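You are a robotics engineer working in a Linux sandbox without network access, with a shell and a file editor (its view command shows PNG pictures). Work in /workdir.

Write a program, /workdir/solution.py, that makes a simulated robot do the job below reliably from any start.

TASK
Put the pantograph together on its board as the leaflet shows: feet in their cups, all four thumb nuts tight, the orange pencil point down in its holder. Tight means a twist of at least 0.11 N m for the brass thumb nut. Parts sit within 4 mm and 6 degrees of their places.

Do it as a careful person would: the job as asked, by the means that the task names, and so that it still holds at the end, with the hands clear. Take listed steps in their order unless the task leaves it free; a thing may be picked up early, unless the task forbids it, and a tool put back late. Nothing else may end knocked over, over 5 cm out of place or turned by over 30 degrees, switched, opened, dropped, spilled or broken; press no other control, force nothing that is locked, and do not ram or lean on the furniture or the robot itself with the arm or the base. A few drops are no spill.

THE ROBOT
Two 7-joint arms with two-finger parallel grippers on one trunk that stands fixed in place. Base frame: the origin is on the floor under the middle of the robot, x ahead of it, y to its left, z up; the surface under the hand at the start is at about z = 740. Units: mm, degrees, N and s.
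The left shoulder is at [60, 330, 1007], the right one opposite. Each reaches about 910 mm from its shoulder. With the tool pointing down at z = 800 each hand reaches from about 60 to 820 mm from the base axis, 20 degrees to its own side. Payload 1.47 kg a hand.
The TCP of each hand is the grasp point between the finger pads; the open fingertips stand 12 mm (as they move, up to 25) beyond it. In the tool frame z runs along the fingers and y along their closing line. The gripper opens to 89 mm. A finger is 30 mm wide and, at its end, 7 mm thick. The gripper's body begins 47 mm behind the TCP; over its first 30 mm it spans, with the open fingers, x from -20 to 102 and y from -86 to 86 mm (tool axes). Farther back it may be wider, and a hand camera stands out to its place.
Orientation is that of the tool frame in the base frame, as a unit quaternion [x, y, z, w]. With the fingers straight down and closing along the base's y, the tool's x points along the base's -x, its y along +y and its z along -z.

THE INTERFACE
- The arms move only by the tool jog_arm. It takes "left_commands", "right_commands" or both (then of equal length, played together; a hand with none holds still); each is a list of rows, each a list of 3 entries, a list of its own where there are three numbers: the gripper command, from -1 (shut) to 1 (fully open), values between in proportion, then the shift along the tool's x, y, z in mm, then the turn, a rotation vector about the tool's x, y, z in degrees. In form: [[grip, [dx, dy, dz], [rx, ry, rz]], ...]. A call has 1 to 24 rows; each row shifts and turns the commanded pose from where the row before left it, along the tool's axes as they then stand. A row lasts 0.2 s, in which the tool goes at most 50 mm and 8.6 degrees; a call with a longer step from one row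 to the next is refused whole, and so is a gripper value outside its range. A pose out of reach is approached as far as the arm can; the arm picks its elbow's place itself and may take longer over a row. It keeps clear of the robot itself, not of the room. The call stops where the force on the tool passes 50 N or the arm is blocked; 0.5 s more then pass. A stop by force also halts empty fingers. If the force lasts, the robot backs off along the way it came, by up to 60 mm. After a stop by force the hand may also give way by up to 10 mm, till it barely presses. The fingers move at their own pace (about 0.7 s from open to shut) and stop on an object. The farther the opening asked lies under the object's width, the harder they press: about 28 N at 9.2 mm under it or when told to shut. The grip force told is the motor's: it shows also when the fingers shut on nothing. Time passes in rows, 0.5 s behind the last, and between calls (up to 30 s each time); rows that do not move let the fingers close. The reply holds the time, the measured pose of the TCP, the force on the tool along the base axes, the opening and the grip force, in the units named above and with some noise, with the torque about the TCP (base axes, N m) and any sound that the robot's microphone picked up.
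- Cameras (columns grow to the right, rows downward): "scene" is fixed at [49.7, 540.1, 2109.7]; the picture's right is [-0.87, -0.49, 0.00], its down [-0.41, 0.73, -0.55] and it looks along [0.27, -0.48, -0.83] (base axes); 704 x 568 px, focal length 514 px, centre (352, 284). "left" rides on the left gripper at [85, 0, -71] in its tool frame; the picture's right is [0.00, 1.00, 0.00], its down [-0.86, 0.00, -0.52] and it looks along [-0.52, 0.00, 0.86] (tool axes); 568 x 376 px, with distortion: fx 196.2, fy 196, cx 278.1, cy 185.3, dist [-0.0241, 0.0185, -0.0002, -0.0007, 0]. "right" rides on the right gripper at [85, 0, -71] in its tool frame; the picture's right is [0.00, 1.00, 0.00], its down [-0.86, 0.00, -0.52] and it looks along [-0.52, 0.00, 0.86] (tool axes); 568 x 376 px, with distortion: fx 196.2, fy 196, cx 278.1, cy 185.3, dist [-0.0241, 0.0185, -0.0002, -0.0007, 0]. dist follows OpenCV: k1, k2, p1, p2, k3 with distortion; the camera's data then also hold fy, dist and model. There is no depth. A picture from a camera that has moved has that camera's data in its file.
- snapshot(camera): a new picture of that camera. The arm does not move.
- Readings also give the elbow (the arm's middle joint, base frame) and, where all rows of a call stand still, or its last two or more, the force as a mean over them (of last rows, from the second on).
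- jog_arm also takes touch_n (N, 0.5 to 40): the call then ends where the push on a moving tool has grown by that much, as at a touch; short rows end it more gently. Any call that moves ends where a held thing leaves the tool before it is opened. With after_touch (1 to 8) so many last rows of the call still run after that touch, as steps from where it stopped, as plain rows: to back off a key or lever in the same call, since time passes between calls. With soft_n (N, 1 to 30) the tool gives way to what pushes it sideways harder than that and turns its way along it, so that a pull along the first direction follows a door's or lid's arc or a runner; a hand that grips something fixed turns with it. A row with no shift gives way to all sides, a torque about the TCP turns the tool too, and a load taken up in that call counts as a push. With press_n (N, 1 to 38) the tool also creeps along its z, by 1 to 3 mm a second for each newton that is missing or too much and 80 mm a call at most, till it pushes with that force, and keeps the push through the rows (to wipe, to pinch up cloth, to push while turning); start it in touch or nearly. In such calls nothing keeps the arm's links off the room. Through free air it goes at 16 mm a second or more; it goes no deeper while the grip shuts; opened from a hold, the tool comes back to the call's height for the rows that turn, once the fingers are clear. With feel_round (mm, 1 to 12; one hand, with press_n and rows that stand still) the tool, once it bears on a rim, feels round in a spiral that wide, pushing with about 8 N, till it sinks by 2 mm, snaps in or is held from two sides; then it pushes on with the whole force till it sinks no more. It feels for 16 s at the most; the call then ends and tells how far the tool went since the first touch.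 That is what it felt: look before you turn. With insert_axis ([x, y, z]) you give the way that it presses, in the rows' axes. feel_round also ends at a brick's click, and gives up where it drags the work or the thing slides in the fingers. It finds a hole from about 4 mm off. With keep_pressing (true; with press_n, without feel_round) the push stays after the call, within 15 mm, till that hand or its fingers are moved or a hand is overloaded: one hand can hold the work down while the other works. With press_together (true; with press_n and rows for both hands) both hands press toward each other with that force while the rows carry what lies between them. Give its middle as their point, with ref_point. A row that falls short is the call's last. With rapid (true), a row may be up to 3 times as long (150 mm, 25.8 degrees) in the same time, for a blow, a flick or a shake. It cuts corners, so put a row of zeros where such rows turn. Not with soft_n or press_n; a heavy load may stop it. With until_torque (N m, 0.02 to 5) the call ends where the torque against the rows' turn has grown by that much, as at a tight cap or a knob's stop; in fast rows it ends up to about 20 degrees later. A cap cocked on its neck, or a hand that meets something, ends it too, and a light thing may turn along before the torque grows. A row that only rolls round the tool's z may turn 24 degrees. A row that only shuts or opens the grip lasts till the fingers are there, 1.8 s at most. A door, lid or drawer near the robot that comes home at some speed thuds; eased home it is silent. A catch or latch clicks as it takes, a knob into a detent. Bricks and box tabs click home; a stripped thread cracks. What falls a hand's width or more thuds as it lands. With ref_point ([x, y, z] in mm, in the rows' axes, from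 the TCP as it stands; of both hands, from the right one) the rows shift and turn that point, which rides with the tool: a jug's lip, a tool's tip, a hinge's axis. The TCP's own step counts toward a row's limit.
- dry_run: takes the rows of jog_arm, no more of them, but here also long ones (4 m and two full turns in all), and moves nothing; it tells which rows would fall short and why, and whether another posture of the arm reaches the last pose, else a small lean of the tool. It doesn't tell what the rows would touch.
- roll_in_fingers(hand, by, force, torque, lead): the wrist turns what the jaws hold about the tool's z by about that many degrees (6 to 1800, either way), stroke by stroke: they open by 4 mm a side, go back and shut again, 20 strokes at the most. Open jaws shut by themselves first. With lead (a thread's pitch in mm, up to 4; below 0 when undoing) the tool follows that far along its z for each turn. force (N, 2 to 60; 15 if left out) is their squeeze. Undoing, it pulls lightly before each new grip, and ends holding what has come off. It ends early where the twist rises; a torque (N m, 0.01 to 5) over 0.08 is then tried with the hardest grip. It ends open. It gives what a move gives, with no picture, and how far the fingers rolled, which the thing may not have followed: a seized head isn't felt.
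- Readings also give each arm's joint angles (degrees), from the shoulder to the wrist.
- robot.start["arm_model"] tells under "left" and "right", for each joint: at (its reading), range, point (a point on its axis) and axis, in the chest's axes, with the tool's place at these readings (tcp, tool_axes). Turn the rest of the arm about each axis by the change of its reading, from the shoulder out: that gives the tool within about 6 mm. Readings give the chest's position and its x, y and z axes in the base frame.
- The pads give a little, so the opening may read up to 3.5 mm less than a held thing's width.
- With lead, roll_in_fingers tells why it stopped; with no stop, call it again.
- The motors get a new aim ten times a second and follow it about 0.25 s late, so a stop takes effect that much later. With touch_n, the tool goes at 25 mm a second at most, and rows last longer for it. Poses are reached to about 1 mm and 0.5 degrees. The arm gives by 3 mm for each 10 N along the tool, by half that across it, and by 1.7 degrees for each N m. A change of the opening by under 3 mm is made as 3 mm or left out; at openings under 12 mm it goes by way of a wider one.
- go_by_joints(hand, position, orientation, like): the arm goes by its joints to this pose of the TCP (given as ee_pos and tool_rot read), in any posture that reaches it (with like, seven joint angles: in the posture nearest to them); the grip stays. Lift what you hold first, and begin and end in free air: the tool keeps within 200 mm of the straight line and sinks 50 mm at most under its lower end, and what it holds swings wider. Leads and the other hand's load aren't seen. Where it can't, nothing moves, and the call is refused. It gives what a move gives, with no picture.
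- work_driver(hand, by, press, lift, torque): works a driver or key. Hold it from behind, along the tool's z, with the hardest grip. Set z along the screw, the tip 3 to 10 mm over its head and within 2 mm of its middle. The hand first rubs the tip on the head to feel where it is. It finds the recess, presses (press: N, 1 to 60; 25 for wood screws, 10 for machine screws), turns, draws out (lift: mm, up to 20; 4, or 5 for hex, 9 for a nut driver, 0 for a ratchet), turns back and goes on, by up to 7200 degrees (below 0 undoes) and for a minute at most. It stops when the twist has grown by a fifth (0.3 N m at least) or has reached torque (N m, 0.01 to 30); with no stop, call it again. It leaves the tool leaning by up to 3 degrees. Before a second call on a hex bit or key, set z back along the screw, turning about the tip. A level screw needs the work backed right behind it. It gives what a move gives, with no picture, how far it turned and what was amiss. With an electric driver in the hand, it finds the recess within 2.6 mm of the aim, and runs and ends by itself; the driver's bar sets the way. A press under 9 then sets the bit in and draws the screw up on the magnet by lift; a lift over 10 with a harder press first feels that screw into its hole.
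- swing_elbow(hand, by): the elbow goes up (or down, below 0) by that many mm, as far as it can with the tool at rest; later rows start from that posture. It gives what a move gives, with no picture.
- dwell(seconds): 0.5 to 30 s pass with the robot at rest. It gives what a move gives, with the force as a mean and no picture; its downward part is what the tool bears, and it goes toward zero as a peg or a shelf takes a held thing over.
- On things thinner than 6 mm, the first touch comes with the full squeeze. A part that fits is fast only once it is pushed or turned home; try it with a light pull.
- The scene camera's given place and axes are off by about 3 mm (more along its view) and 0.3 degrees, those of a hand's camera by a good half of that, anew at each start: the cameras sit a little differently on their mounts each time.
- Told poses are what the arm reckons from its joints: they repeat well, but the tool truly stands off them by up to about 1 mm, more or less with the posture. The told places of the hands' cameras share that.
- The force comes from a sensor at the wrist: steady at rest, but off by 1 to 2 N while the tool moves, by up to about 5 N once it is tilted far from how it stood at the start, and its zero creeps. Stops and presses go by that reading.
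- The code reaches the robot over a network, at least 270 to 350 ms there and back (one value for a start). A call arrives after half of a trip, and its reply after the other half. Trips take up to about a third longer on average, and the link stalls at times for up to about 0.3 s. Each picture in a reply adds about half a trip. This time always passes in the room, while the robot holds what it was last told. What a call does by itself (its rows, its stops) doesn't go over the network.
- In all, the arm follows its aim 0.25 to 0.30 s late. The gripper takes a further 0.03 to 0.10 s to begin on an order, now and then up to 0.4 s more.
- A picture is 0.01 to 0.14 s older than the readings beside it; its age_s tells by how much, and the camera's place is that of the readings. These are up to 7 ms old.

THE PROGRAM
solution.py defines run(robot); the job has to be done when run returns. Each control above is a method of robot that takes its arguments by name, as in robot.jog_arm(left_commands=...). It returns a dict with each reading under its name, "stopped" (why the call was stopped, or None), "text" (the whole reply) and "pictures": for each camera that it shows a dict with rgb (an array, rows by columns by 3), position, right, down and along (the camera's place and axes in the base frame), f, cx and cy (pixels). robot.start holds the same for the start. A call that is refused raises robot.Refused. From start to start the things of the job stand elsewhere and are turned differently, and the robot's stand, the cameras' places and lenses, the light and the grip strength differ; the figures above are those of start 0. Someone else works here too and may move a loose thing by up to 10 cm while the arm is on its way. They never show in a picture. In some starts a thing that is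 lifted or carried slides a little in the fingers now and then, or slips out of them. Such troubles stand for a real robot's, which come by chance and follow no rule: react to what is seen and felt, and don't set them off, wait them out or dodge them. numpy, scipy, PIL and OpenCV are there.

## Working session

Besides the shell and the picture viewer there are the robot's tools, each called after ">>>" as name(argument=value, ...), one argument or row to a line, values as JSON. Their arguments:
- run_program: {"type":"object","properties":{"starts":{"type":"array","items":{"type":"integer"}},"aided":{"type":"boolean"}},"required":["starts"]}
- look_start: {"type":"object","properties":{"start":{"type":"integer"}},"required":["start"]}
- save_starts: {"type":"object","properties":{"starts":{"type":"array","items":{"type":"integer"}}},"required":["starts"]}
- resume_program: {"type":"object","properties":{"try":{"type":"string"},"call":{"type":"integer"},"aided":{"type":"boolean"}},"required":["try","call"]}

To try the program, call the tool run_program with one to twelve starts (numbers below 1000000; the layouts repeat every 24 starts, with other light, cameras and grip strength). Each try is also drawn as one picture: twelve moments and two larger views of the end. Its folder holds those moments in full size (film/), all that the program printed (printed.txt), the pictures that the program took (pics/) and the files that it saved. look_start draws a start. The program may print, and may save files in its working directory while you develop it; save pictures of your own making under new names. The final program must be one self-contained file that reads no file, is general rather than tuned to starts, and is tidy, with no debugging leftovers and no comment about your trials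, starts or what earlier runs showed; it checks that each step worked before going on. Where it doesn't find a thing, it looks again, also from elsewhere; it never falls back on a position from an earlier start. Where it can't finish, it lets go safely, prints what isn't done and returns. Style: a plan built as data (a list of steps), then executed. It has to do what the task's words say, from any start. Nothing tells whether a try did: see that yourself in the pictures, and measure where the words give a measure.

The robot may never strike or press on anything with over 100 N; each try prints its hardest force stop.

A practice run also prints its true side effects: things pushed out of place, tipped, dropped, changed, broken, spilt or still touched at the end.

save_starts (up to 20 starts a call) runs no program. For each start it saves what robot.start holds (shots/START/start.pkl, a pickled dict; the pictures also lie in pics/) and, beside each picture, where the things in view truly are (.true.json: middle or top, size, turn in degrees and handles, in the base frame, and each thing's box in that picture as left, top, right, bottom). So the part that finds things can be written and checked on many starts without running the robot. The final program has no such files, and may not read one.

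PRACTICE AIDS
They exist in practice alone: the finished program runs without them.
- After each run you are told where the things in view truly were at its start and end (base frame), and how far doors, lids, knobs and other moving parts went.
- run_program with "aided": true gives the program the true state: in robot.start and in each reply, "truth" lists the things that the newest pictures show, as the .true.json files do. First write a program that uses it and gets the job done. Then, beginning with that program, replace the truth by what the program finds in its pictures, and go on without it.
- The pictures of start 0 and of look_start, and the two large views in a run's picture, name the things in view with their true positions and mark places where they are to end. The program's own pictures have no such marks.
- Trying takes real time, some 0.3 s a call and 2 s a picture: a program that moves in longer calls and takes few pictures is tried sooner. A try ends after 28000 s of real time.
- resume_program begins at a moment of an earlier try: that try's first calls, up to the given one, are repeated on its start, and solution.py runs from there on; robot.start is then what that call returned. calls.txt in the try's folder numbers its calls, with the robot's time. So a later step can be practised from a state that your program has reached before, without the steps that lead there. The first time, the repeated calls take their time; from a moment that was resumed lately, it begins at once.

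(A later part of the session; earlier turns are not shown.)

```bash
cd /workdir; cat src/90*
```

```text
041 (resume 26 s12; x12.py deliberate pencil drops): 1st recovered, 2nd ended on the floor (thud, thud). Natural pencil slips: 1 in 24 tries (recovered)
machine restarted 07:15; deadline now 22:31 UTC
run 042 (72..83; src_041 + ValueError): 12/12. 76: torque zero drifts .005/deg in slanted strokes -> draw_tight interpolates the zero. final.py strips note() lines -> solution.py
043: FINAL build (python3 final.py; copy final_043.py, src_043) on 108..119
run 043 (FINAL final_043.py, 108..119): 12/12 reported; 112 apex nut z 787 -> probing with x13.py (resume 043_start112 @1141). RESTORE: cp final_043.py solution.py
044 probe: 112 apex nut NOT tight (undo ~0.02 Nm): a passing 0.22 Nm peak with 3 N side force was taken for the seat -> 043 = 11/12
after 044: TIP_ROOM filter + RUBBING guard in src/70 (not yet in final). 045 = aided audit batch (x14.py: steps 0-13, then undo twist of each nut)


# ---------------------------------------------------------------- the plan

Step = collections.namedtuple("Step", "words action check what builds_on")
STUDS = (("the red bar's middle stud", RED_JOINT, RED, 0.0), ("the red bar's end stud", APEX, RED, 110.0),
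         ("the green bar's tracer stud", TRACER, GREEN, -55.0), ("the green bar's foot stud", BLUE_JOINT, GREEN, 55.0))
ATTEMPTS = 14
FIRST_STEP = Step("find the board and the parts", Bench.survey, Bench.surveyed, (), ())


def assembly_steps(board):
    """The leaflet's steps. The farthest nut comes last, when the frame is stiff enough for a leaning hand."""
    bars = ()
    for kind in BARS:
        bars += (Step(f"set the {kind.name} in its place", seat_bar, bar_seated, (kind,), bars),)
    steps = [*bars, Step("look the frame over", None, frame_closed, (), bars)]
    for words, _, *stud in sorted(STUDS, key=lambda stud: min(np.linalg.norm(board(stud[1]) - at) for at in SHOULDER.values())):
        steps += [Step(f"set a nut on {words}", start_nut, nut_on_stud, stud, bars),
                  Step(f"tighten the nut on {words}", tighten_nut, nut_down, stud, bars)]
    return steps + [Step("set the pencil in its holder", seat_pencil, pencil_seated, (), ())]


def shown_done(bench, step):
    """Whether a look, or a second one from elsewhere, shows the step done."""
    return any(step.check(bench, *step.what, look) for look in range(2))


def carry_out(robot, bench, step):
    """Tries a step until it is shown done; gives what is wrong, if anything.

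    A mishap may undo the steps that this one builds on, so they are looked at, and done again if need be, before a new try.
    """
    wrong = None
    for attempt in range(ATTEMPTS):
        try:
            if wrong:
                bench.recover()
            if attempt % 3 == 2 and bench.board.pose:
                bench.review()
            for earlier in step.builds_on if wrong else ():
                if not shown_done(bench, earlier) and carry_out(robot, bench, earlier):
                    return f"could not {earlier.words} again"
            if step.action:
                step.action(bench, *step.what, min(1.5 * attempt, 6.0))
            if shown_done(bench, step):
                return None
            wrong = "the pictures do not show it done"
        except (Trouble, ValueError, robot.Refused) as trouble:
            wrong = str(trouble)
        note("RETRY", step.words, wrong)
    return wrong


def assemble(robot, bench):
    """Makes the plan and works through it; gives the report."""
    wrong = carry_out(robot, bench, FIRST_STEP)
    if wrong:
        return f"Could not {FIRST_STEP.words}: {wrong}. Nothing is put together."
    plan = assembly_steps(bench.board.pose)
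    for number, step in enumerate(plan):
        wrong = carry_out(robot, bench, step)
        if wrong:
            return f"Could not {step.words}: {wrong}. Not done: " + "; ".join(later.words for later in plan[number:]) + "."
    return "The pantograph is put together."


def run(robot):
    bench = Bench(robot)
    print(assemble(robot, bench))
    try:
        bench.recover()
        for side in SHOULDER:
            bench.park(side)
    except (Trouble, ValueError, robot.Refused) as trouble:
        print(f"The hands are not at rest: {trouble}.")
```

```bash
cd /workdir && grep -nE -B6 -A2 "AUDIT failed" runs/045_start83/log.txt | cut -c1-220; grep -nE "RETRY" runs/045_start*/log.txt | cut -c1-200; cat src/50*
```

```text
351-[3233s c1040 p142] STEP 13 tighten the nut on the green bar's foot stud None 2208.40
352-[3234s c1041 p142] SAVED s13
353-[3249s c1053 p145]   fit board_shift pantograph (143 144 145) s 0.73 <[682.    2.2 752.1] y3.6 t0.0> d [-0.49 -0.11  0.09] [ 0.    0.   -0.19]
354-[3249s c1053 p145] inspect [-0.44  0.17  0.  ] -0.19
355-[3249s c1053 p145] nut_on_stud red bar 0.00 0.65 [-0.72  0.52 18.24]
356-[3270s c1065 p148]   fit reach thumb nut (148) s 0.35 <[589.5  16.8 787.9] y15.2 t0.1> d [ 0.18  0.52 -0.03] [0.04 0.04 0.  ]
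357:[3270s c1065 p148] AUDIT failed the thumb nut is no longer where it was
358-[3272s c1067 p148] recover -> None
359-[3291s c1079 p151]   fit board_shift pantograph (149 150 151) s 0.69 <[682.1   1.8 752.6] y3.7 t0.0> d [-0.51 -0.44  0.68] [ 0.    0.   -0.08]
--
363-[3314s c1093 p154]   fit reach thumb nut (154 154 152 153) s 0.76 <[657.9 102.1 787.8] y-38.9 t0.0> d [ 0.2  -0.05 -0.21] [0. 0. 0.]
364-[3388s c1117 p156] AUDIT red bar 110.00 lean 0.00 undo 0.14 H 0.01 (786.00 39.00) (786.00 74.00) 14 4 4 1 3 3 1 1 2 1 2 1
365-[3405s c1129 p159]   fit board_shift pantograph (157 158 159) s 0.70 <[682.5   2.6 751.9] y3.8 t0.0> d [ 0.02  0.31 -0.07] [0.   0.   0.06]
366-[3405s c1129 p159] inspect [0.06 0.3  0.  ] 0.06
367-[3405s c1129 p159] nut_on_stud green bar -55.00 0.67 [ 0.3  -0.11 18.08]
368-[3431s c1145 p162]   fit reach thumb nut (162) s 0.31 <[669.  -59.6 788. ] y5.9 t0.0> d [-0.12  0.71  0.03] [-0.02  0.02 -0.  ]
369:[3431s c1145 p162] AUDIT failed the thumb nut is no longer where it was
370-[3434s c1147 p162] recover -> None
371-[3451s c1159 p165]   fit board_shift pantograph (163 164 165) s 0.68 <[682.3   3.  752.3] y4.0 t0.0> d [-0.22  0.73  0.35] [0.   0.   0.22]
runs/045_start37/log.txt:237:[2047s c737 p118] RETRY set a nut on the red bar's middle stud the left hand did not get to [747.  57. 838.]: stopped in row 9 (left hand): the held thing left the tool; t
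runs/045_start72/log.txt:19:[140s c79 p22] RETRY set the red bar in its place the left hand did not get to [712. 196. 831.]: stopped in row 3 (left hand): the held thing left the tool; the commanded p
runs/045_start76/log.txt:120:[574s c341 p77] RETRY set a nut on the green bar's tracer stud the right hand did not get to [633.  53. 836.]: stopped in row 5 (right hand): the held thing left the tool;
runs/045_start76/log.txt:155:[737s c441 p103] RETRY set a nut on the green bar's tracer stud the right hand did not get to [634.  52. 836.]: stopped in row 8 (right hand): the held thing left the tool
runs/045_start76/log.txt:185:[881s c539 p132] RETRY set a nut on the green bar's tracer stud the thumb nut is not to be found


# ---------------------------------------------------------------- looking and handling

SURVEY = {"left": ((545, 420), (685, 400), (685, 130), (545, 110)),
          "right": ((535, -120), (685, -100), (695, -340), (535, -360))}
REST = {"left": Pose((550, 490, SAFE_HEIGHT), attitude(18, 5)), "right": Pose((550, -490, SAFE_HEIGHT), attitude(-18, 5))}
GAUGE_LOOKS = ((230, 80, 5), (230, 0, 0, 25), (230, -80, 5))
GAUGE_SLACK = (2, 2, 3, 0.25, 0.25, 0.25) + (0.12,) * 7
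BAR_LOOKS = (((205, 75, 5), (195, 0, -5), (205, -75, 5)), ((230, -45, 0), (230, 10, 0, 15), (230, 55, 0)))
NUT_LOOKS = (((155, 105, 0), (155, 0, 0), (155, -105, 0)), ((175, -70, 0), (175, 15, 0, 15), (175, 70, 0)))
NUT_ON_GROUND, NUT_ON_BAR = TABLE + 15.0, TABLE + 43.0
RELAY_PRICE = 5.0


def levelled(pose, pitch_limit, roll_limit):
    """The pose without such small tilts as a resting thing does not have."""
    yaw, pitch, roll = Rotation.from_matrix(pose.R).as_euler("ZYX", degrees=True)
    angles = [yaw, pitch * (abs(pitch) > pitch_limit), roll * (abs(roll) > roll_limit)]
    return Pose(pose.p, Rotation.from_euler("ZYX", angles, degrees=True).as_matrix())


def resting(pose, views, relief):
    """A nut's pose, set square on the ground where the pictures and the ground allow no other way to lie."""
    heights = relief.height(ring(12.0, 0.0) + pose.p, relief.top).clip(TABLE)
    for tilt, height in ((0.0, 10.0), (180.0, 6.0)):
        if abs(pose.tilt - tilt) < (25.0 if np.ptp(heights) < 1.0 else 9.0):
            ground = min(heights, key=lambda ground: abs(ground + height - pose.p[2]))
            if abs(ground + height - pose.p[2]) < 3.0:
                return fit(NUT, Pose((*pose.p[:2], ground + height), turn([tilt, 0, 0])), views, (2, 2, 0, 0, 0, 0))[0]
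    return pose


class Hold:
    """A thing in a hand: the number of the grip, where the thing was taken from, and its pose in the tool's frame."""

    def __init__(self, arm, thing, number):
        self.arm, self.thing, self.number, self.grips, self.origin = arm, thing, number, GRIPS[thing.kind], thing.pose
        planned, held = self.grips.tools[number].inverse(), arm.tool.inverse() @ thing.pose
        if thing.kind.half:
            axis = held.R[:, np.argmax(abs(planned.R[1]))]
            parallel = np.array([0.0, np.sign(axis[1]), 0.0])
        else:
            axis = held.R[:, 2]
            parallel = unit(axis * [1.0, 0.0, 1.0])
        centred = (held.p[0], planned.p[1], held.p[2])
        self.pose = Pose(centred, turn(np.degrees(np.cross(axis, parallel))) @ held.R)

    def tool_for(self, pose):
        return pose @ self.pose.inverse()

    def masked(self, views):
        return [view.without([Thing(self.thing.kind, view.tool @ self.pose)]) for view in views]

    def gauge(self, views):
        """Takes the thing's pose in the fingers anew from pictures, as it may have slid."""
        kind, held, views = self.thing.kind, self.pose, [view.from_tool() for view in views]
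        play = [[3.0, 0.3, 1.5], [0.2, 1.0, 0.1]] if kind.half else [[0.8, 0.4, 1.5], [0.0, 2.0, 0.0]]
        slack = (np.array(play) @ abs(held.R)).ravel()
        pose, support = fit(kind, held, views, slack, (4, 3, 2, 1.5, 1.5))
        if support < 0.65:
            guesses = [held.shifted(-self.arm.tool.R[2] * [slid, 0, slid]) for slid in (0, 3, 6)]
            guesses += [held.shifted([slid, 0, 0]) for slid in (-8, 8)]
            guesses += [held.turned([0, angle, 0], np.array([0, 0, 18.0])) for angle in (-8, 8)]
            other, better = best_fit(kind, guesses, views, slack * (5.0 if kind.half else 1.5))
            if better > max(support + 0.1, 0.45):
                pose, support = other, better
        if kind is NUT:                             # it is too small for one camera to tell its distance
            pose = Pose(CAMERA_IN_TOOL + unit(pose.p - CAMERA_IN_TOOL) * np.linalg.norm(held.p - CAMERA_IN_TOOL), pose.R)
        if support > 0.35:
            self.pose = pose
        self.thing.pose = self.arm.tool @ self.pose
        if self.arm.opening < self.grips.widths[self.number] - 4.0 or kind.half and support < 0.35:
            raise Trouble(f"the {kind.name} is not in the fingers as it was")


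class Bench:
    """The two arms, and what is known of the things on the table."""

    def __init__(self, robot):
        self.arms = {side: Arm(robot, side) for side in SHOULDER}
        self.parked, self.hold = set(), None
        self.backdrop = np.full(FIELD.shape[:2], TABLE + 140.0, np.float32)
        self.board, self.trays, self.nuts, self.fitted = Thing(BOARD), [], [], {}
        self.parts = {kind: Thing(kind) for kind in (RED, GREEN, BLUE, YELLOW, PENCIL)}
        self.things, self.seated = {BOARD: self.board, **self.parts}, [self.board]
        self.chance = np.random.default_rng(0)

    def where(self, kind):
        return self.things[kind].pose

    def movables(self, *but):
        return [thing for thing in [*self.parts.values(), *self.nuts] if thing.pose and thing not in but]

    def relief(self, *but, ceiling=np.inf):
        return Relief([self.board] * bool(self.board.pose) + self.trays + self.movables(*but), self.backdrop, ceiling)

    def seat(self, thing, pose):
        """Takes a thing as part of the pantograph from now on."""
        thing.pose = pose
        self.seated += [thing] * (thing not in self.seated)

    def unseat(self, thing):
        self.seated = [other for other in self.seated if other is not thing]

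    def on_board(self, thing):
        return bool(thing.pose) and np.all(abs(self.board.pose.inverse()(thing.pose.p)[:2]) < SHEET.corners.max(0)[:2])

    def roofed(self, thing):
        """Whether some of a thing lies under a bar of the pantograph, which would come up with it."""
        body = thing.pose(np.vstack([thing.kind.corners, thing.kind.spine]))
        return any(inside(bar.pose.inverse()(body), [((-bar.kind.half, bar.kind.half), (-9, 9), (-40, 0))], 0.0)
                   for bar in self.seated if bar.kind.half and bar.pose.p[2] > body[:, 2].max())

    def park(self, side):
        if side not in self.parked:
            self.arms[side].travel(REST[side], self.relief())
            self.parked.add(side)

    def arm(self, side):
        """That arm, with the other one out of its way."""
        self.park("left" if side == "right" else "right")
        self.parked.discard(side)
        return self.arms[side]

    def nearer(self, point):
        """The hand to look at a point with: the one at work, unless the other is much nearer."""
        return min(SHOULDER, key=lambda side: np.linalg.norm(point - SHOULDER[side]) + 60.0 * (side in self.parked))

    def look_from(self, side, point, stands):
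        """Pictures of a point, one from each stand as `Arm.facing` takes it."""
        arm, relief, views = self.arm(side), self.relief(), []
        if arm.asked < 89.0:
            arm.grip(89.0)
        for stand in stands:
            tool = arm.facing(point, *stand)
            lack = 15.0 - relief.gap(stack([tool]), np.vstack(hand_points(89)), relief.wide)[0]
            arm.travel(eased(side, tool.raised(max(0.0, lack))), relief)
            views.append(arm.look())
        return views

    def sweep(self, side):
        """Pictures of that hand's half of the table."""
        self.park(side)
        arm, views = self.arm(side), []
        arm.grip(89.0)
        for x, y in SURVEY[side]:
            arm.jump(Pose((x, y, SAFE_HEIGHT + 5.0), attitude(0.0, CAMERA_TILT)))
            views.append(arm.look())
        return views

    def survey(self, doubt):
        """Finds the board, gauges each arm and its camera on it, and finds all the rest."""
        for side, arm in self.arms.items():
            arm.jump(REST[side])
            self.parked.add(side)
        pictures = {side: self.sweep(side) for side in SURVEY}
        views = pictures["left"] + pictures["right"]
        board = find_board(BOARD, views)
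        for side in ("right", "left"):
            if board is None:
                raise Trouble("the board is not to be seen")
            own = pictures[side] + self.look_from(side, board([-30, 0, 0]), GAUGE_LOOKS)
            board, share, errors = fit(BOARD, board, own, (3, 3, 0.3, 0, 0, 1), (6, 4, 3, 2, 1.5), GAUGE_SLACK)
            if share < 0.3:
                raise Trouble("the board is not where it seemed to be")
            self.arms[side].regauge(errors)
        self.board.pose, self.trays, self.backdrop = board, find_trays(views, board), find_backdrop(views, board)
        self.take_stock(views)

    def surveyed(self, look):
        return any(thing.pose for thing in self.parts.values())

    def take_stock(self, views):
        """Finds all that is not yet part of the pantograph."""
        for kind, thing in self.parts.items():
            if thing not in self.seated:
                thing.pose = find_pencil(views) if kind is PENCIL else find_bar(kind, views)
        self.nuts = [nut for nut in self.nuts if nut in self.fitted.values()]
        self.nuts += [Thing(NUT, Pose(spot)) for spot in self.nut_spots(views)]

    def review(self):
        """Looks the whole table over again."""
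        views = self.sweep("left") + self.sweep("right")
        found = find_board(self.whole(), views)
        if found and not self.board_shift(views):
            self.shift_board(found @ self.board.pose.inverse())
        self.take_stock(views)

    def whole(self):
        """The looks of the board with all that sits on it."""
        back = self.board.pose.inverse()
        pieces = [Piece((back @ thing.pose)(piece.points), piece.tone) for thing in self.seated for piece in thing.kind.solids]
        plain = [piece for piece in pieces if piece.tone not in ("other", "brass")]
        return Kind("pantograph", plain, [piece for piece in pieces if piece not in plain])

    def board_shift(self, views):
        """The move from where the board is thought to be to where pictures show it; None if they don't."""
        views = [view.without(self.movables(*self.seated)) for view in views]
        pose, share = fit(self.whole(), self.board.pose, views, (6, 6, 1.5, 0, 0, 1.5), (12, 8, 5, 3, 2, 1.5))
        return flat(*pose.p[:2], self.board.pose.p[2], pose.yaw) @ self.board.pose.inverse() if share > 0.35 else None

    def shift_board(self, shift):
        for thing in self.seated:
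            thing.pose = shift @ thing.pose

    def inspect(self, point, stands):
        """Pictures of a point on the board. The board slides easily, so its place is taken anew from them."""
        views = self.look_from(self.nearer(point), point, stands)
        shift = self.board_shift(views)
        note("inspect", shift and shift(point) - point, shift and shift.yaw)
        if shift and np.linalg.norm(shift(point) - point) > 1.2:
            self.shift_board(shift)
        return views

    def loose_nut(self, near, doubt):
        """A nut that is on no stud yet, the nearer to that point the better."""
        if all(nut in self.seated or not nut.pose for nut in self.nuts):
            self.review()
        loose = [nut for nut in self.nuts if nut.pose and nut not in self.seated]
        loose = loose[:4 - sum(thing.kind is NUT for thing in self.seated)]
        if not loose:
            raise Trouble("no loose nut is to be seen")
        return min(loose, key=lambda nut: np.linalg.norm(nut.pose.p - near) + 100.0 * doubt * self.chance.random())

    def for_nuts(self, views, z):
        """The pictures without the known things that may hide a nut at that height, or look like one."""
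        known = [thing for thing in self.movables() if z < NUT_ON_BAR or thing.kind not in (RED, GREEN, BLUE)]
        return [view.without(known + [Thing(SOCKET, self.trays[0].pose)]) for view in views]

    def nut_spots(self, views):
        """Places that look like a nut and are none of the known ones, clearest first."""
        support = Relief(self.seated, self.backdrop * (self.backdrop < TABLE + 20.0))        # the leaflet pictures nuts too
        known, spots = [nut.pose.p for nut in self.nuts if nut.pose], []
        found = [item for z in (NUT_ON_GROUND, NUT_ON_BAR) for item in brass_spots(self.for_nuts(views, z), z)]
        for _, spot in sorted(found, key=lambda item: -item[0]):
            borne = support.height(spot, support.easy) > spot[2] - 20.0
            if borne and all(np.linalg.norm((spot - other)[:2]) > 20.0 for other in known + spots):
                spots.append(spot)
        return spots

    def search(self, thing, views):
        """The thing's pose in these pictures, if they show it."""
        if thing.kind is PENCIL:
            return find_pencil(views)
        if thing.kind is not NUT:
            pose = find_bar(thing.kind, views)
            return pose and levelled(pose, 2.0, 10.0)
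        last, thing.pose = thing.pose.p, None
        spots = [spot for spot in self.nut_spots(views) if np.linalg.norm(spot - last) < 150.0]
        if not spots:
            return None
        spot = spots[np.argmin(np.linalg.norm(spots - last, axis=1) + 20.0 * np.arange(len(spots)))]
        if np.linalg.norm((spot - last)[:2]) > 45.0:
            return Pose(spot)
        views = self.for_nuts(views, spot[2])
        pose = find_nut(views, spot)
        return pose and resting(pose, views, self.relief())

    def locate(self, thing):
        """Finds a thing anew: where it was last seen, else anywhere on the table. Gives the close pictures."""
        for look in (0, 0, 1):
            if not thing.pose and thing.kind is not NUT:
                self.review()
            if thing.pose:
                middle = thing.pose(thing.kind.corners).mean(0)
                views = self.look_from(self.nearer(middle), middle, (NUT_LOOKS if thing.kind is NUT else BAR_LOOKS)[look])
                thing.pose = self.search(thing, views)
                if thing.pose and np.linalg.norm(thing.pose(thing.kind.corners).mean(0) - middle) < 30.0:
                    return views
        raise Trouble(f"the {thing.kind.name} is not to be found")

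    def reach(self, arm, thing, grip, opening, views, others):
        """Puts the open fingers round a thing, after a last look from close by in which `others` may hide it."""
        kind, tool = thing.kind, thing.pose @ grip
        arm.grip(opening)
        arm.travel(tool.shifted(40.0 * pad_way(tool)), self.relief())
        close = arm.look().without(others)
        if fit(kind, thing.pose, [close], (2, 2, 1, 1, 1, 1))[1] < 0.35:
            raise Trouble(f"the {kind.name} is no longer where it was")
        slack = (2, 2, 1, 0, 0.3, 1) if kind.half else (2, 2, 0.2, 0, 0, 0)
        thing.pose, _ = fit(kind, thing.pose, [close] * 2 + [view.without(others) for view in views], slack)
        tool = thing.pose @ grip
        arm.settle(tool.shifted(28.0 * pad_way(tool)), 0.5)
        if not arm.move(tool, 5.0, touch_n=4.0) and np.linalg.norm(arm.tool.p - tool.p) > 1.5:
            raise Trouble(f"something is in the way of the fingers at the {kind.name}")
        arm.settle(tool, 0.5, 1)

    def pick(self, thing, side, number, tool, views):
        """Takes a thing with that grip."""
        arm, grips = self.arm(side), GRIPS[thing.kind]
        thing.pose = tool @ grips.tools[number].inverse()
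        self.reach(arm, thing, grips.tools[number], grips.openings[number], views, self.movables(thing))
        hold = Hold(arm, thing, number)
        if not -3.0 < arm.grip(0.0) - grips.widths[number] < 2.0:
            raise Trouble(f"the fingers did not close on the {thing.kind.name} as they should")
        self.hold = hold
        if not arm.move(arm.aim.raised(grips.lift), 6.0):
            raise Trouble(f"the {thing.kind.name} did not come up: {arm.reply['stopped']}")
        hold.gauge([arm.look()])

    def carry(self, pose):
        hold = self.hold
        try:
            hold.arm.travel(hold.tool_for(pose), self.relief(hold.thing), [hold.pose(hold.thing.kind.points)])
        finally:
            hold.thing.pose = hold.arm.tool @ hold.pose

    def sight_over(self, pose, aside):
        """Two pictures with the held thing to either side of a pose, and with that thing left out of them."""
        views = []
        for way in (-1.0, 1.0):
            self.carry(pose.shifted(way * aside * self.hold.tool_for(pose).R[:, 1]))
            views.append(self.hold.arm.look())
        self.hold.gauge(views)
        return self.hold.masked(views)

    def let_go(self):
        hold, self.hold = self.hold, None
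        hold.thing.pose = hold.arm.tool @ hold.pose
        hold.arm.withdraw(hold.grips.openings[hold.number])

    def put_down(self, pose):
        hold, arm = self.hold, self.hold.arm
        self.carry(pose.raised(hold.grips.lift - 10.0))
        hold.gauge([arm.look()])
        arm.move(hold.tool_for(pose).raised(hold.grips.lift - 14.0))
        arm.move(hold.tool_for(pose).raised(-1.0), 1.5, touch_n=2.5)
        self.let_go()

    def coax(self, thing, doubt):
        """Pushes a thing that no hand can grip toward more open ground, with the shut fingertips."""
        relief, in_its_way = self.relief(), self.relief(thing, ceiling=thing.pose(thing.kind.corners)[:, 2].max())
        side, start, shift = best_push(thing, relief, self.relief(thing), in_its_way, (1.0 + doubt) * self.chance.random(24))
        arm = self.arm(side)
        arm.grip(0.0)
        arm.travel(start.raised(30.0), relief)
        arm.settle(start.raised(20.0), 0.5, 1)
        if not arm.move(start.raised(-6.0), 2.0, touch_n=2.5):
            arm.move(arm.aim.raised(-1.5))
        note("coax", shift, side, start, arm.tool, arm.force)
        arm.move(arm.aim.shifted(shift), 3.0, touch_n=4.5)
        note("coax", arm.tool, arm.force)
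        arm.move(arm.aim.shifted(30.0 * UP - 0.1 * shift), 10.0)
        thing.pose = thing.pose.shifted(shift / 2.0)

    def fetch(self, thing, place, doubt):
        """Gets a thing into a hand so that it can be set in that place, putting it down for a new grip if need be.

        Gives the place, turned as the grip has it. The more `doubt`, the more the choice strays from the best grip.
        """
        grips = GRIPS[thing.kind]
        for _ in range(6):
            views = self.locate(thing)
            relief = self.relief(thing)
            picks, tools, wanted, ends = {}, {}, {}, {}
            for side in SHOULDER:
                picks[side], tools[side] = grips.costs(side, thing.pose, relief)
                wanted[side], ends[side] = grips.costs(side, place, relief)
                picks[side] += doubt * self.chance.random(len(grips.prices))
                wanted[side] += grips.prices + grips.preferences
            cost, side = min(((picks[side] + wanted[side]).min(), side) for side in SHOULDER)
            number, stop = (picks[side] + wanted[side]).argmin(), None
            if thing.kind is NUT and thing.pose.tilt > 0.1:
                cost = np.inf
            if cost > RELAY_PRICE:
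                relay = grips.relay(relief, picks, wanted)
                if relay[0] + RELAY_PRICE < cost:
                    cost, side, number, stop = relay
            if not np.isfinite(min(map(np.min, wanted.values()))):
                raise Trouble(f"no hand can bring the {thing.kind.name} to its place")
            if not np.isfinite(cost) or self.roofed(thing):
                self.coax(thing, doubt)
                continue
            self.pick(thing, side, number, tools[side][number], views)
            if stop is None:
                return ends[side][number] @ grips.tools[number].inverse()
            self.put_down(stop)
        raise Trouble(f"the {thing.kind.name} does not come to lie as it should")

    def set_aside(self, thing, doubt):
        """Takes a bar off the board and lays it down beside it."""
        self.unseat(thing)
        self.locate(thing)
        if self.on_board(thing):
            place = GRIPS[thing.kind].place_off_board(self.relief(thing))
            self.put_down(self.fetch(thing, place, doubt))

    def recover(self):
        """Sets down whatever a hand holds, in a free place or else where it came from, and lifts the hands clear."""
        hold = self.hold
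        if hold and hold.arm.opening > 3.0:
            try:
                self.put_down(hold.grips.free_place(self.relief(hold.thing), hold.arm.side, hold.number) or hold.origin)
            except Trouble:
                hold.arm.move(hold.arm.aim.raised(TABLE + 20.0 - hold.arm.aim.p[2]), 4.0, touch_n=3.0)
        if self.hold:
            self.let_go()
        for side, arm in self.arms.items():
            if side not in self.parked and arm.asked < 89.0 and not hold:
                arm.withdraw(max(arm.asked, arm.opening + 12.0))
```

```bash
cd /workdir && ls runs/045_start83/pics | sed -n '290,300p'; cat mont.py; grep -hE "fit reach thumb nut \([0-9]+\) " runs/04[25]_start*/log.txt | awk '{for(i=1;i<=NF;i++) if($i=="s") print $(i+1)}' | sort -n | awk '{a[NR]=$1} END{print NR; for(i=1;i<=20;i++) printf "%s ", a[i]; print a[int(NR/2)]}'
```

```text
740_right.png
744_right.json
744_right.png
752_right.json
752_right.png
755_right.json
755_right.png
758_right.json
758_right.png
781_right.json
781_right.png
import sys,cv2,numpy as np
def mont(ims,cols,out,s=1.0):
    ims=[cv2.resize(i,None,fx=s,fy=s,interpolation=cv2.INTER_CUBIC if s>=1 else cv2.INTER_AREA) for i in ims]
    h=max(i.shape[0] for i in ims);w=max(i.shape[1] for i in ims)
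    rows=-(-len(ims)//cols);M=np.zeros((rows*h,cols*w,3),np.uint8)
    for k,i in enumerate(ims):
        if i.ndim==2:i=np.dstack([i]*3)
        M[k//cols*h:k//cols*h+i.shape[0],k%cols*w:k%cols*w+i.shape[1]]=i
    cv2.imwrite(out,M)
if __name__=='__main__':
    mont([cv2.imread(p) for p in sys.argv[4:]],int(sys.argv[2]),sys.argv[1],float(sys.argv[3]))
258
0.31 0.35 0.36 0.40 0.41 0.54 0.56 0.57 0.58 0.58 0.58 0.60 0.60 0.60 0.60 0.60 0.61 0.62 0.62 0.62 0.85
```

```bash
cd /workdir && ls runs/045_start83/pics/*.png | sed 's/.*\///' | sort -n | awk '{print NR, $0}' | sed -n '146,170p' | tr '\n' ';'; grep -E "fit reach thumb nut \([0-9]+\) " runs/04[25]_start*/log.txt | grep -E " s 0\.[345]" | cut -c1-170; cat src/20*
```

```text
146 1124_left.png;147 1128_right.png;148 1132_right.png;149 1136_right.png;150 1142_left.png;151 1145_left.png;152 1150_left.png;153 1156_left.png;154 1160_left.png;155 1164_left.png;156 1169_left.png;157 1189_left.png;158 1195_left.png;159 1198_left.png;160 1201_left.png;161 1206_right.png;162 1213_right.png;163 1217_right.png;164 1225_right.png;165 1228_right.png;166 1231_right.png;167 1235_left.png;168 1240_left.png;169 1244_left.png;170 1253_left.png;runs/042_start73/log.txt:[1296s c591 p108]   fit reach thumb nut (108) s 0.56 <[615.3 -60.5 761.9] y15.0 t0.1> d [ 0.29  0.04 -0.13] [ 0.   -0.07  0.  ]
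runs/042_start81/log.txt:[1467s c696 p128]   fit reach thumb nut (128) s 0.57 <[696.5 189.5 794. ] y107.5 t0.1> d [ 0.41 -0.93 -0.16] [-0.01 -0.06  0.01]
runs/042_start83/log.txt:[757s c421 p91]   fit reach thumb nut (91) s 0.54 <[590.   15.6 793.5] y153.1 t0.2> d [ 0.27  0.26 -0.35] [ 0.12 -0.13 -0.01]
runs/045_start37/log.txt:[1871s c645 p105]   fit reach thumb nut (105) s 0.58 <[ 835.7 -412.4  751. ] y179.9 t95.0> d [ 0.19 -0.18 -0.47] [ 0.01 -0.01  0.  ]
runs/045_start37/log.txt:[4282s c1376 p177]   fit reach thumb nut (177) s 0.41 <[635.5 -21.4 787.8] y10.2 t0.1> d [-0.53  0.15 -0.08] [-0.04  0.09 -0.  ]
runs/045_start37/log.txt:[4398s c1428 p185]   fit reach thumb nut (185) s 0.40 <[ 712.2 -100.4  787.8] y1.4 t0.1> d [-0.49  0.38 -0.15] [0.07 0.07 0.  ]
runs/045_start76/log.txt:[1068s c650 p160]   fit reach thumb nut (160) s 0.58 <[613.7 -20.2 762. ] y15.0 t0.0> d [-0.1  -0.04  0.03] [0.01 0.01 0.  ]
runs/045_start76/log.txt:[4696s c1706 p242]   fit reach thumb nut (242) s 0.36 <[711.7 -49.5 788. ] y5.3 t0.0> d [ 0.03 -0.32  0.04] [ 0.  0. -0.]
runs/045_start83/log.txt:[734s c408 p91]   fit reach thumb nut (91) s 0.58 <[590.4  16.1 793.6] y153.1 t0.2> d [ 0.11 -0.22 -0.33] [ 0.12 -0.12 -0.  ]
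runs/045_start83/log.txt:[3270s c1065 p148]   fit reach thumb nut (148) s 0.35 <[589.5  16.8 787.9] y15.2 t0.1> d [ 0.18  0.52 -0.03] [0.04 0.04 0.  ]
runs/045_start83/log.txt:[3431s c1145 p162]   fit reach thumb nut (162) s 0.31 <[669.  -59.6 788. ] y5.9 t0.0> d [-0.12  0.71  0.03] [-0.02  0.02 -0.  ]


# ---------------------------------------------------------------- pictures

def ramp(value, low, high):
    return np.clip((value - low) / (high - low), 0.0, 1.0).astype(np.float32)


def tone_map(rgb, tone):
    """For each pixel, how much it looks like that material, from 0 to 1."""
    r, g, b = np.moveaxis(cv2.GaussianBlur(rgb, (0, 0), 0.7), -1, 0)
    if tone == "red":
        return ramp((r - g - abs(g - b)) / (r + 15), 0.05, 0.55)
    if tone == "green":
        return ramp((g - np.maximum(r, b)) / (g + 15), 0.05, 0.35)
    if tone == "blue":
        return ramp((b - np.maximum(r, g)) / (b + 15), 0.2, 0.42)
    if tone in ("brass", "yellow"):
        gold = ramp((g - b - 2 * np.maximum(0, g - 1.1 * r) - 2 * np.maximum(0, 0.55 * r - g)) / (g + 12), 0.28, 0.55)
        return gold if tone == "brass" else gold * ramp((g - b) / (r + 3), 0.55, 0.7)
    if tone == "reddish":
        return ramp((r - g) / (r + 5), 0.25, 0.45)
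    if tone == "orange":
        return ramp((r - g) / (r + 5), 0.35, 0.52) * ramp((g - b) / (r + 5), 0.08, 0.2)
    if tone == "wood":
        return ramp((r - b) / (r + 15), 0.08, 0.22)
    brightest = np.maximum(np.maximum(r, g), b)
    around = cv2.blur(cv2.dilate(brightest, np.ones((25, 25), np.uint8)), (25, 25))
    dark = 1.0 - ramp(brightest / (around + 1.0), 0.22, 0.55)
    if tone == "black":
        return dark
    colour = (brightest - np.minimum(np.minimum(r, g), b)) / (brightest + 15)
    return (1.0 - dark) * (1.0 - ramp(colour, 0.1, 0.2))


def within(hull, pixels):
    sides = np.roll(hull, -1, 0) - hull
    cross = sides[:, 0] * (pixels[:, 1:] - hull[:, 1]) - sides[:, 1] * (pixels[:, :1] - hull[:, 0])
    return np.all(cross >= 0, 1) | np.all(cross <= 0, 1)


class View:
    """One picture of a hand camera, with the place it was taken from."""

    def __init__(self, picture, arm):
        rgb = np.asarray(picture["rgb"], np.float32)
        grey = np.median(rgb[-18:-3, 230:330].reshape(-1, 3), 0) + 1.0
        self.rgb = rgb * (grey[1] / grey)
        axes = arm.told.R.T @ np.array([picture["right"], picture["down"], picture["along"]], float).T
        self.pose = arm.tool @ Pose(CAMERA_IN_TOOL, Rotation.from_matrix(axes).as_matrix()) @ arm.mount
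        self.focal = np.array([picture["f"], picture.get("fy", picture["f"])], float)
        self.centre = np.array([picture["cx"], picture["cy"]], float)
        self.dist = np.array(picture.get("dist", np.zeros(5)), float)
        self.tool, self.hinges, self.tones = arm.tool, arm.hinges, {}
        self.free = np.zeros(rgb.shape[:2], np.float32)
        self.free[3:-3, 3:-3] = 1.0
        y, tip = arm.opening / 2.0, finger_tip(arm.opening)
        link = np.vstack([box((-15, 15), (y, y + 18), (tip - 42,)), box((-15, 15), (y, y + 58), (-52,))])
        for corners in [box(*spans) for spans in finger_boxes(arm.opening)] + [link]:
            self.cover(arm.tool(corners))
            self.cover(arm.tool(corners * [1, -1, 1]))
        self.cover(arm.tool(box((-20, 20), (-62, 62), (-44, -68))))

    def normalised(self, points, pose=None):
        pose = pose or self.pose
        q = (np.asarray(points, float) - pose.p) @ pose.R
        return q[..., :2] / np.maximum(q[..., 2:], 1.0)

    def project(self, points, pose=None):
        n = self.normalised(points, pose)
        x, y = n[..., 0], n[..., 1]
        k1, k2, p1, p2, k3 = self.dist
        r2 = np.minimum(x * x + y * y, 3.6)
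        gain = 1.0 + r2 * (k1 + r2 * (k2 + r2 * k3))
        near = np.clip(n, -2.0, 2.0)
        across = 2 * near[..., 0] * near[..., 1]
        u = x * gain + p1 * across + p2 * (r2 + 2 * near[..., 0] ** 2)
        v = y * gain + p2 * across + p1 * (r2 + 2 * near[..., 1] ** 2)
        return np.clip(np.stack([u, v], -1) * self.focal + self.centre, -9000.0, 9000.0)

    def sample(self, pixels, image):
        pixels = np.asarray(pixels, np.float32)
        return cv2.remap(image, pixels[..., 0], pixels[..., 1], cv2.INTER_LINEAR)

    def at(self, points, image):
        return self.sample(self.project(points)[None], image)[0]

    def tone(self, name):
        if name not in self.tones:
            self.tones[name] = tone_map(self.rgb, name)
        return self.tones[name]

    def paint(self, image, points, value, margin=0):
        hull = cv2.convexHull(np.round(self.project(points)).astype(np.int32))
        cv2.fillConvexPoly(image, hull, value)
        if margin:
            cv2.polylines(image, [hull], True, value, 2 * margin)

    def cover(self, points, margin=3):
        """Leaves out the part of the picture that these points span."""
        self.paint(self.free, points, 0.0, margin)

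    def without(self, things):
        """The picture with these things left out."""
        view = copy.copy(self)
        view.free = self.free.copy()
        for thing in things:
            for piece in thing.kind.solids if thing.pose else ():
                view.cover(thing.pose(piece.points), 2)
        return view

    def from_tool(self):
        """The picture as placed in the tool's frame."""
        view = copy.copy(self)
        view.pose = self.tool.inverse() @ self.pose
        return view

    def silhouette(self, points):
        """Points all round the outline of a convex piece."""
        order = cv2.convexHull(self.normalised(points).astype(np.float32) * 200, returnPoints=False)[:, 0]
        corners = points[np.append(order, order[0])]
        way = np.append(0.0, np.cumsum(np.linalg.norm(np.diff(self.project(corners), axis=0), axis=1)))
        count = int(np.clip(way[-1] / 2.0, 16, 300))
        marks = np.arange(count) * way[-1] / count
        return np.stack([np.interp(marks, way, corners[:, k]) for k in range(3)], 1)

    def outlines(self, kind, pose):
        """For each piece, the visible points of its outline, their pixels and their outward directions."""
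        eye = pose.inverse()(self.pose.p)
        hulls = [(other, cv2.convexHull(self.project(pose(other.points)).astype(np.float32))[:, 0]) for other in kind.solids]
        for piece in kind.fitted:
            if piece.hole:
                points = piece.points[:32]
                middle = points.mean(0)
                if np.sign(middle[2]) * unit(eye - middle)[2] < 0.4:
                    continue
                wall_seen = np.sum((points - middle) * (eye - points), 1) < 0
                points = pose(np.where(wall_seen[:, None], piece.points[-32:], points))
            else:
                points = self.silhouette(pose(piece.points))
            pixels = self.project(points)
            normals = unit(np.roll(pixels, -1, 0) - np.roll(pixels, 1, 0) + 1e-9)[:, ::-1] * [1.0, -1.0]
            normals *= np.sign(np.sum(normals * (pixels - pixels.mean(0))))
            seen = self.sample(pixels[None], self.free)[0] > 0.99
            if piece.tone == "brass" and abs(unit(eye)[2]) > 0.89:      # seen this flat, its wall mirrors the ground
                seen &= abs(pose.inverse()(points)[:, 2] - (piece.high if eye[2] > 0 else piece.low)) < 1.2
            for other, hull in hulls if seen.sum() >= 4 else ():
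                in_front = (eye[2] > piece.high <= other.low + 0.01) or (eye[2] < piece.low >= other.high - 0.01)
                if other is not piece and (in_front or other.tone == piece.tone and not piece.hole):
                    seen &= ~within(hull, pixels + 1.5 * normals)
            if seen.sum() >= 4:
                yield piece, points[seen], pixels[seen], normals[seen]

    def edges(self, piece, ground, pixels, normals, reach):
        """Where along the normals the picture shows a piece's edge, in pixels, and how clearly."""
        steps = np.arange(-reach - 3.0, reach + 3.01, 0.5)
        lines = pixels[:, None] + steps[None, :, None] * normals[:, None]
        colour = self.sample(lines, self.rgb)
        if piece.tone == "other":
            usual = self.sample(lines[:, -4:], self.tone(ground)) > 0.5
            usual = np.median(colour[:, -4:][usual] if usual.any() else colour[:, -1], 0)
            tone = ramp(np.linalg.norm(colour - usual, axis=-1) / (np.linalg.norm(usual) + 15), 0.12, 0.45)
        else:
            tone = self.sample(lines, self.tone(piece.tone))
        fall = (tone[:, 3:-9] - tone[:, 9:-3]) * self.sample(lines, self.free)[:, 9:-3]
        best = np.argmax(fall * (1.0 - 0.3 * (steps[6:-6] / reach) ** 2), 1)
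        rows = np.arange(len(best))
        mix = np.array([[1.0, 0.5, 0.2], [-1.0, 0.5, 0.2], [0.0, -1.0, 0.2]], np.float32)
        offset = steps[6:-6][best]
        for _ in range(2):
            across = offset[:, None] + np.arange(-2.5, 2.51, 0.5)
            window = self.sample(pixels[:, None] + across[..., None] * normals[:, None], self.rgb) @ mix
            outside = window[:, -2:].mean(1)
            contrast = window[:, :2].mean(1) - outside
            share = np.einsum("nsc,nc->ns", window - outside[:, None], contrast) / (np.sum(contrast ** 2, 1)[:, None] + 1.0)
            offset = offset + np.clip(0.5 * np.clip(share[:, 1:-1], 0.0, 1.0).sum(1) - 2.25, -0.8, 0.8)
        return pixels + normals * offset[:, None], np.clip(fall[rows, best], 0.0, 1.0)


def nudged(pose, change):
    return pose @ Pose(change[:3], turn(change[3:6]))


def fit(kind, pose, views, slack, reaches=(6, 4, 2, 1.5), gauge=()):
    """Lays a model's outlines on the pictures; gives the pose and the share of them that is borne out.

    `slack` is how far each of the six freedoms may be expected to be off, in the thing's own axes. With `gauge`, the same
    for the camera on its mount and for the zeros of the arm's joints, those are fitted too and given as a third result.
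    """
    slack = np.concatenate([slack, [0.25], gauge]).astype(float)
    free = np.flatnonzero(slack > 1e-3)
    change, support = np.zeros(len(slack)), 0.0
    cameras = [view.pose for view in views]

    def gauged(view, camera, change):
        return bent(nudged(camera, change[7:13]), view.hinges, change[13:]) if gauge else camera

    for reach in reaches:
        now = nudged(pose, change)
        found = []
        for view, camera in zip(views, cameras):
            parts = [(now.inverse()(points), normals, *view.edges(piece, kind.tone, pixels, normals, reach),
                      np.full(len(points), float(not piece.hole and piece.tone != "other")))
                     for piece, points, pixels, normals in view.outlines(kind, now)]
            if parts:
                found.append((view, camera, *map(np.concatenate, zip(*parts))))
        if not found:
            break
        strength = np.concatenate([item[5] for item in found])
        weight = np.where(strength > 0.25, strength, 0.0)

        def misses(change):
            placed = nudged(pose, change)
            return np.concatenate([dot(view.project(placed(points), gauged(view, camera, change)) - goal, normals)
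                                   + swells * change[6] for view, camera, points, normals, goal, _, swells in found])

        miss = misses(change)
        slope = np.stack([(misses(change + step * 0.02) - miss) / 0.02 for step in np.eye(len(slack))[free]], 1)
        step = np.zeros(len(free))
        for scale in np.geomspace(reach, max(0.5, reach / 4.0), 5):
            trust = weight / (1.0 + ((miss + slope @ step) / scale) ** 2) ** 2
            prior = 1.0 / slack[free] ** 2
            step = -np.linalg.solve(slope.T * trust @ slope + np.diag(prior), slope.T * trust @ miss + prior * change[free])
        change[free] += step
        support = float(np.mean(np.minimum(1.0, 1.5 * weight) * np.exp(-(misses(change) / 1.2) ** 2)))
        support *= min(1.0, len(weight) / 24.0)
        for view, camera in zip(views, cameras):
            view.pose = gauged(view, camera, change)
    return (nudged(pose, change), support, change[7:]) if gauge else (nudged(pose, change), support)
```

```bash
cd /workdir && python3 mont.py v/a.png 3 1.0 runs/045_start83/pics/{1132_right,1136_right,1142_left,1145_left,1225_right,1228_right}.png
```

```text
(no output)
```

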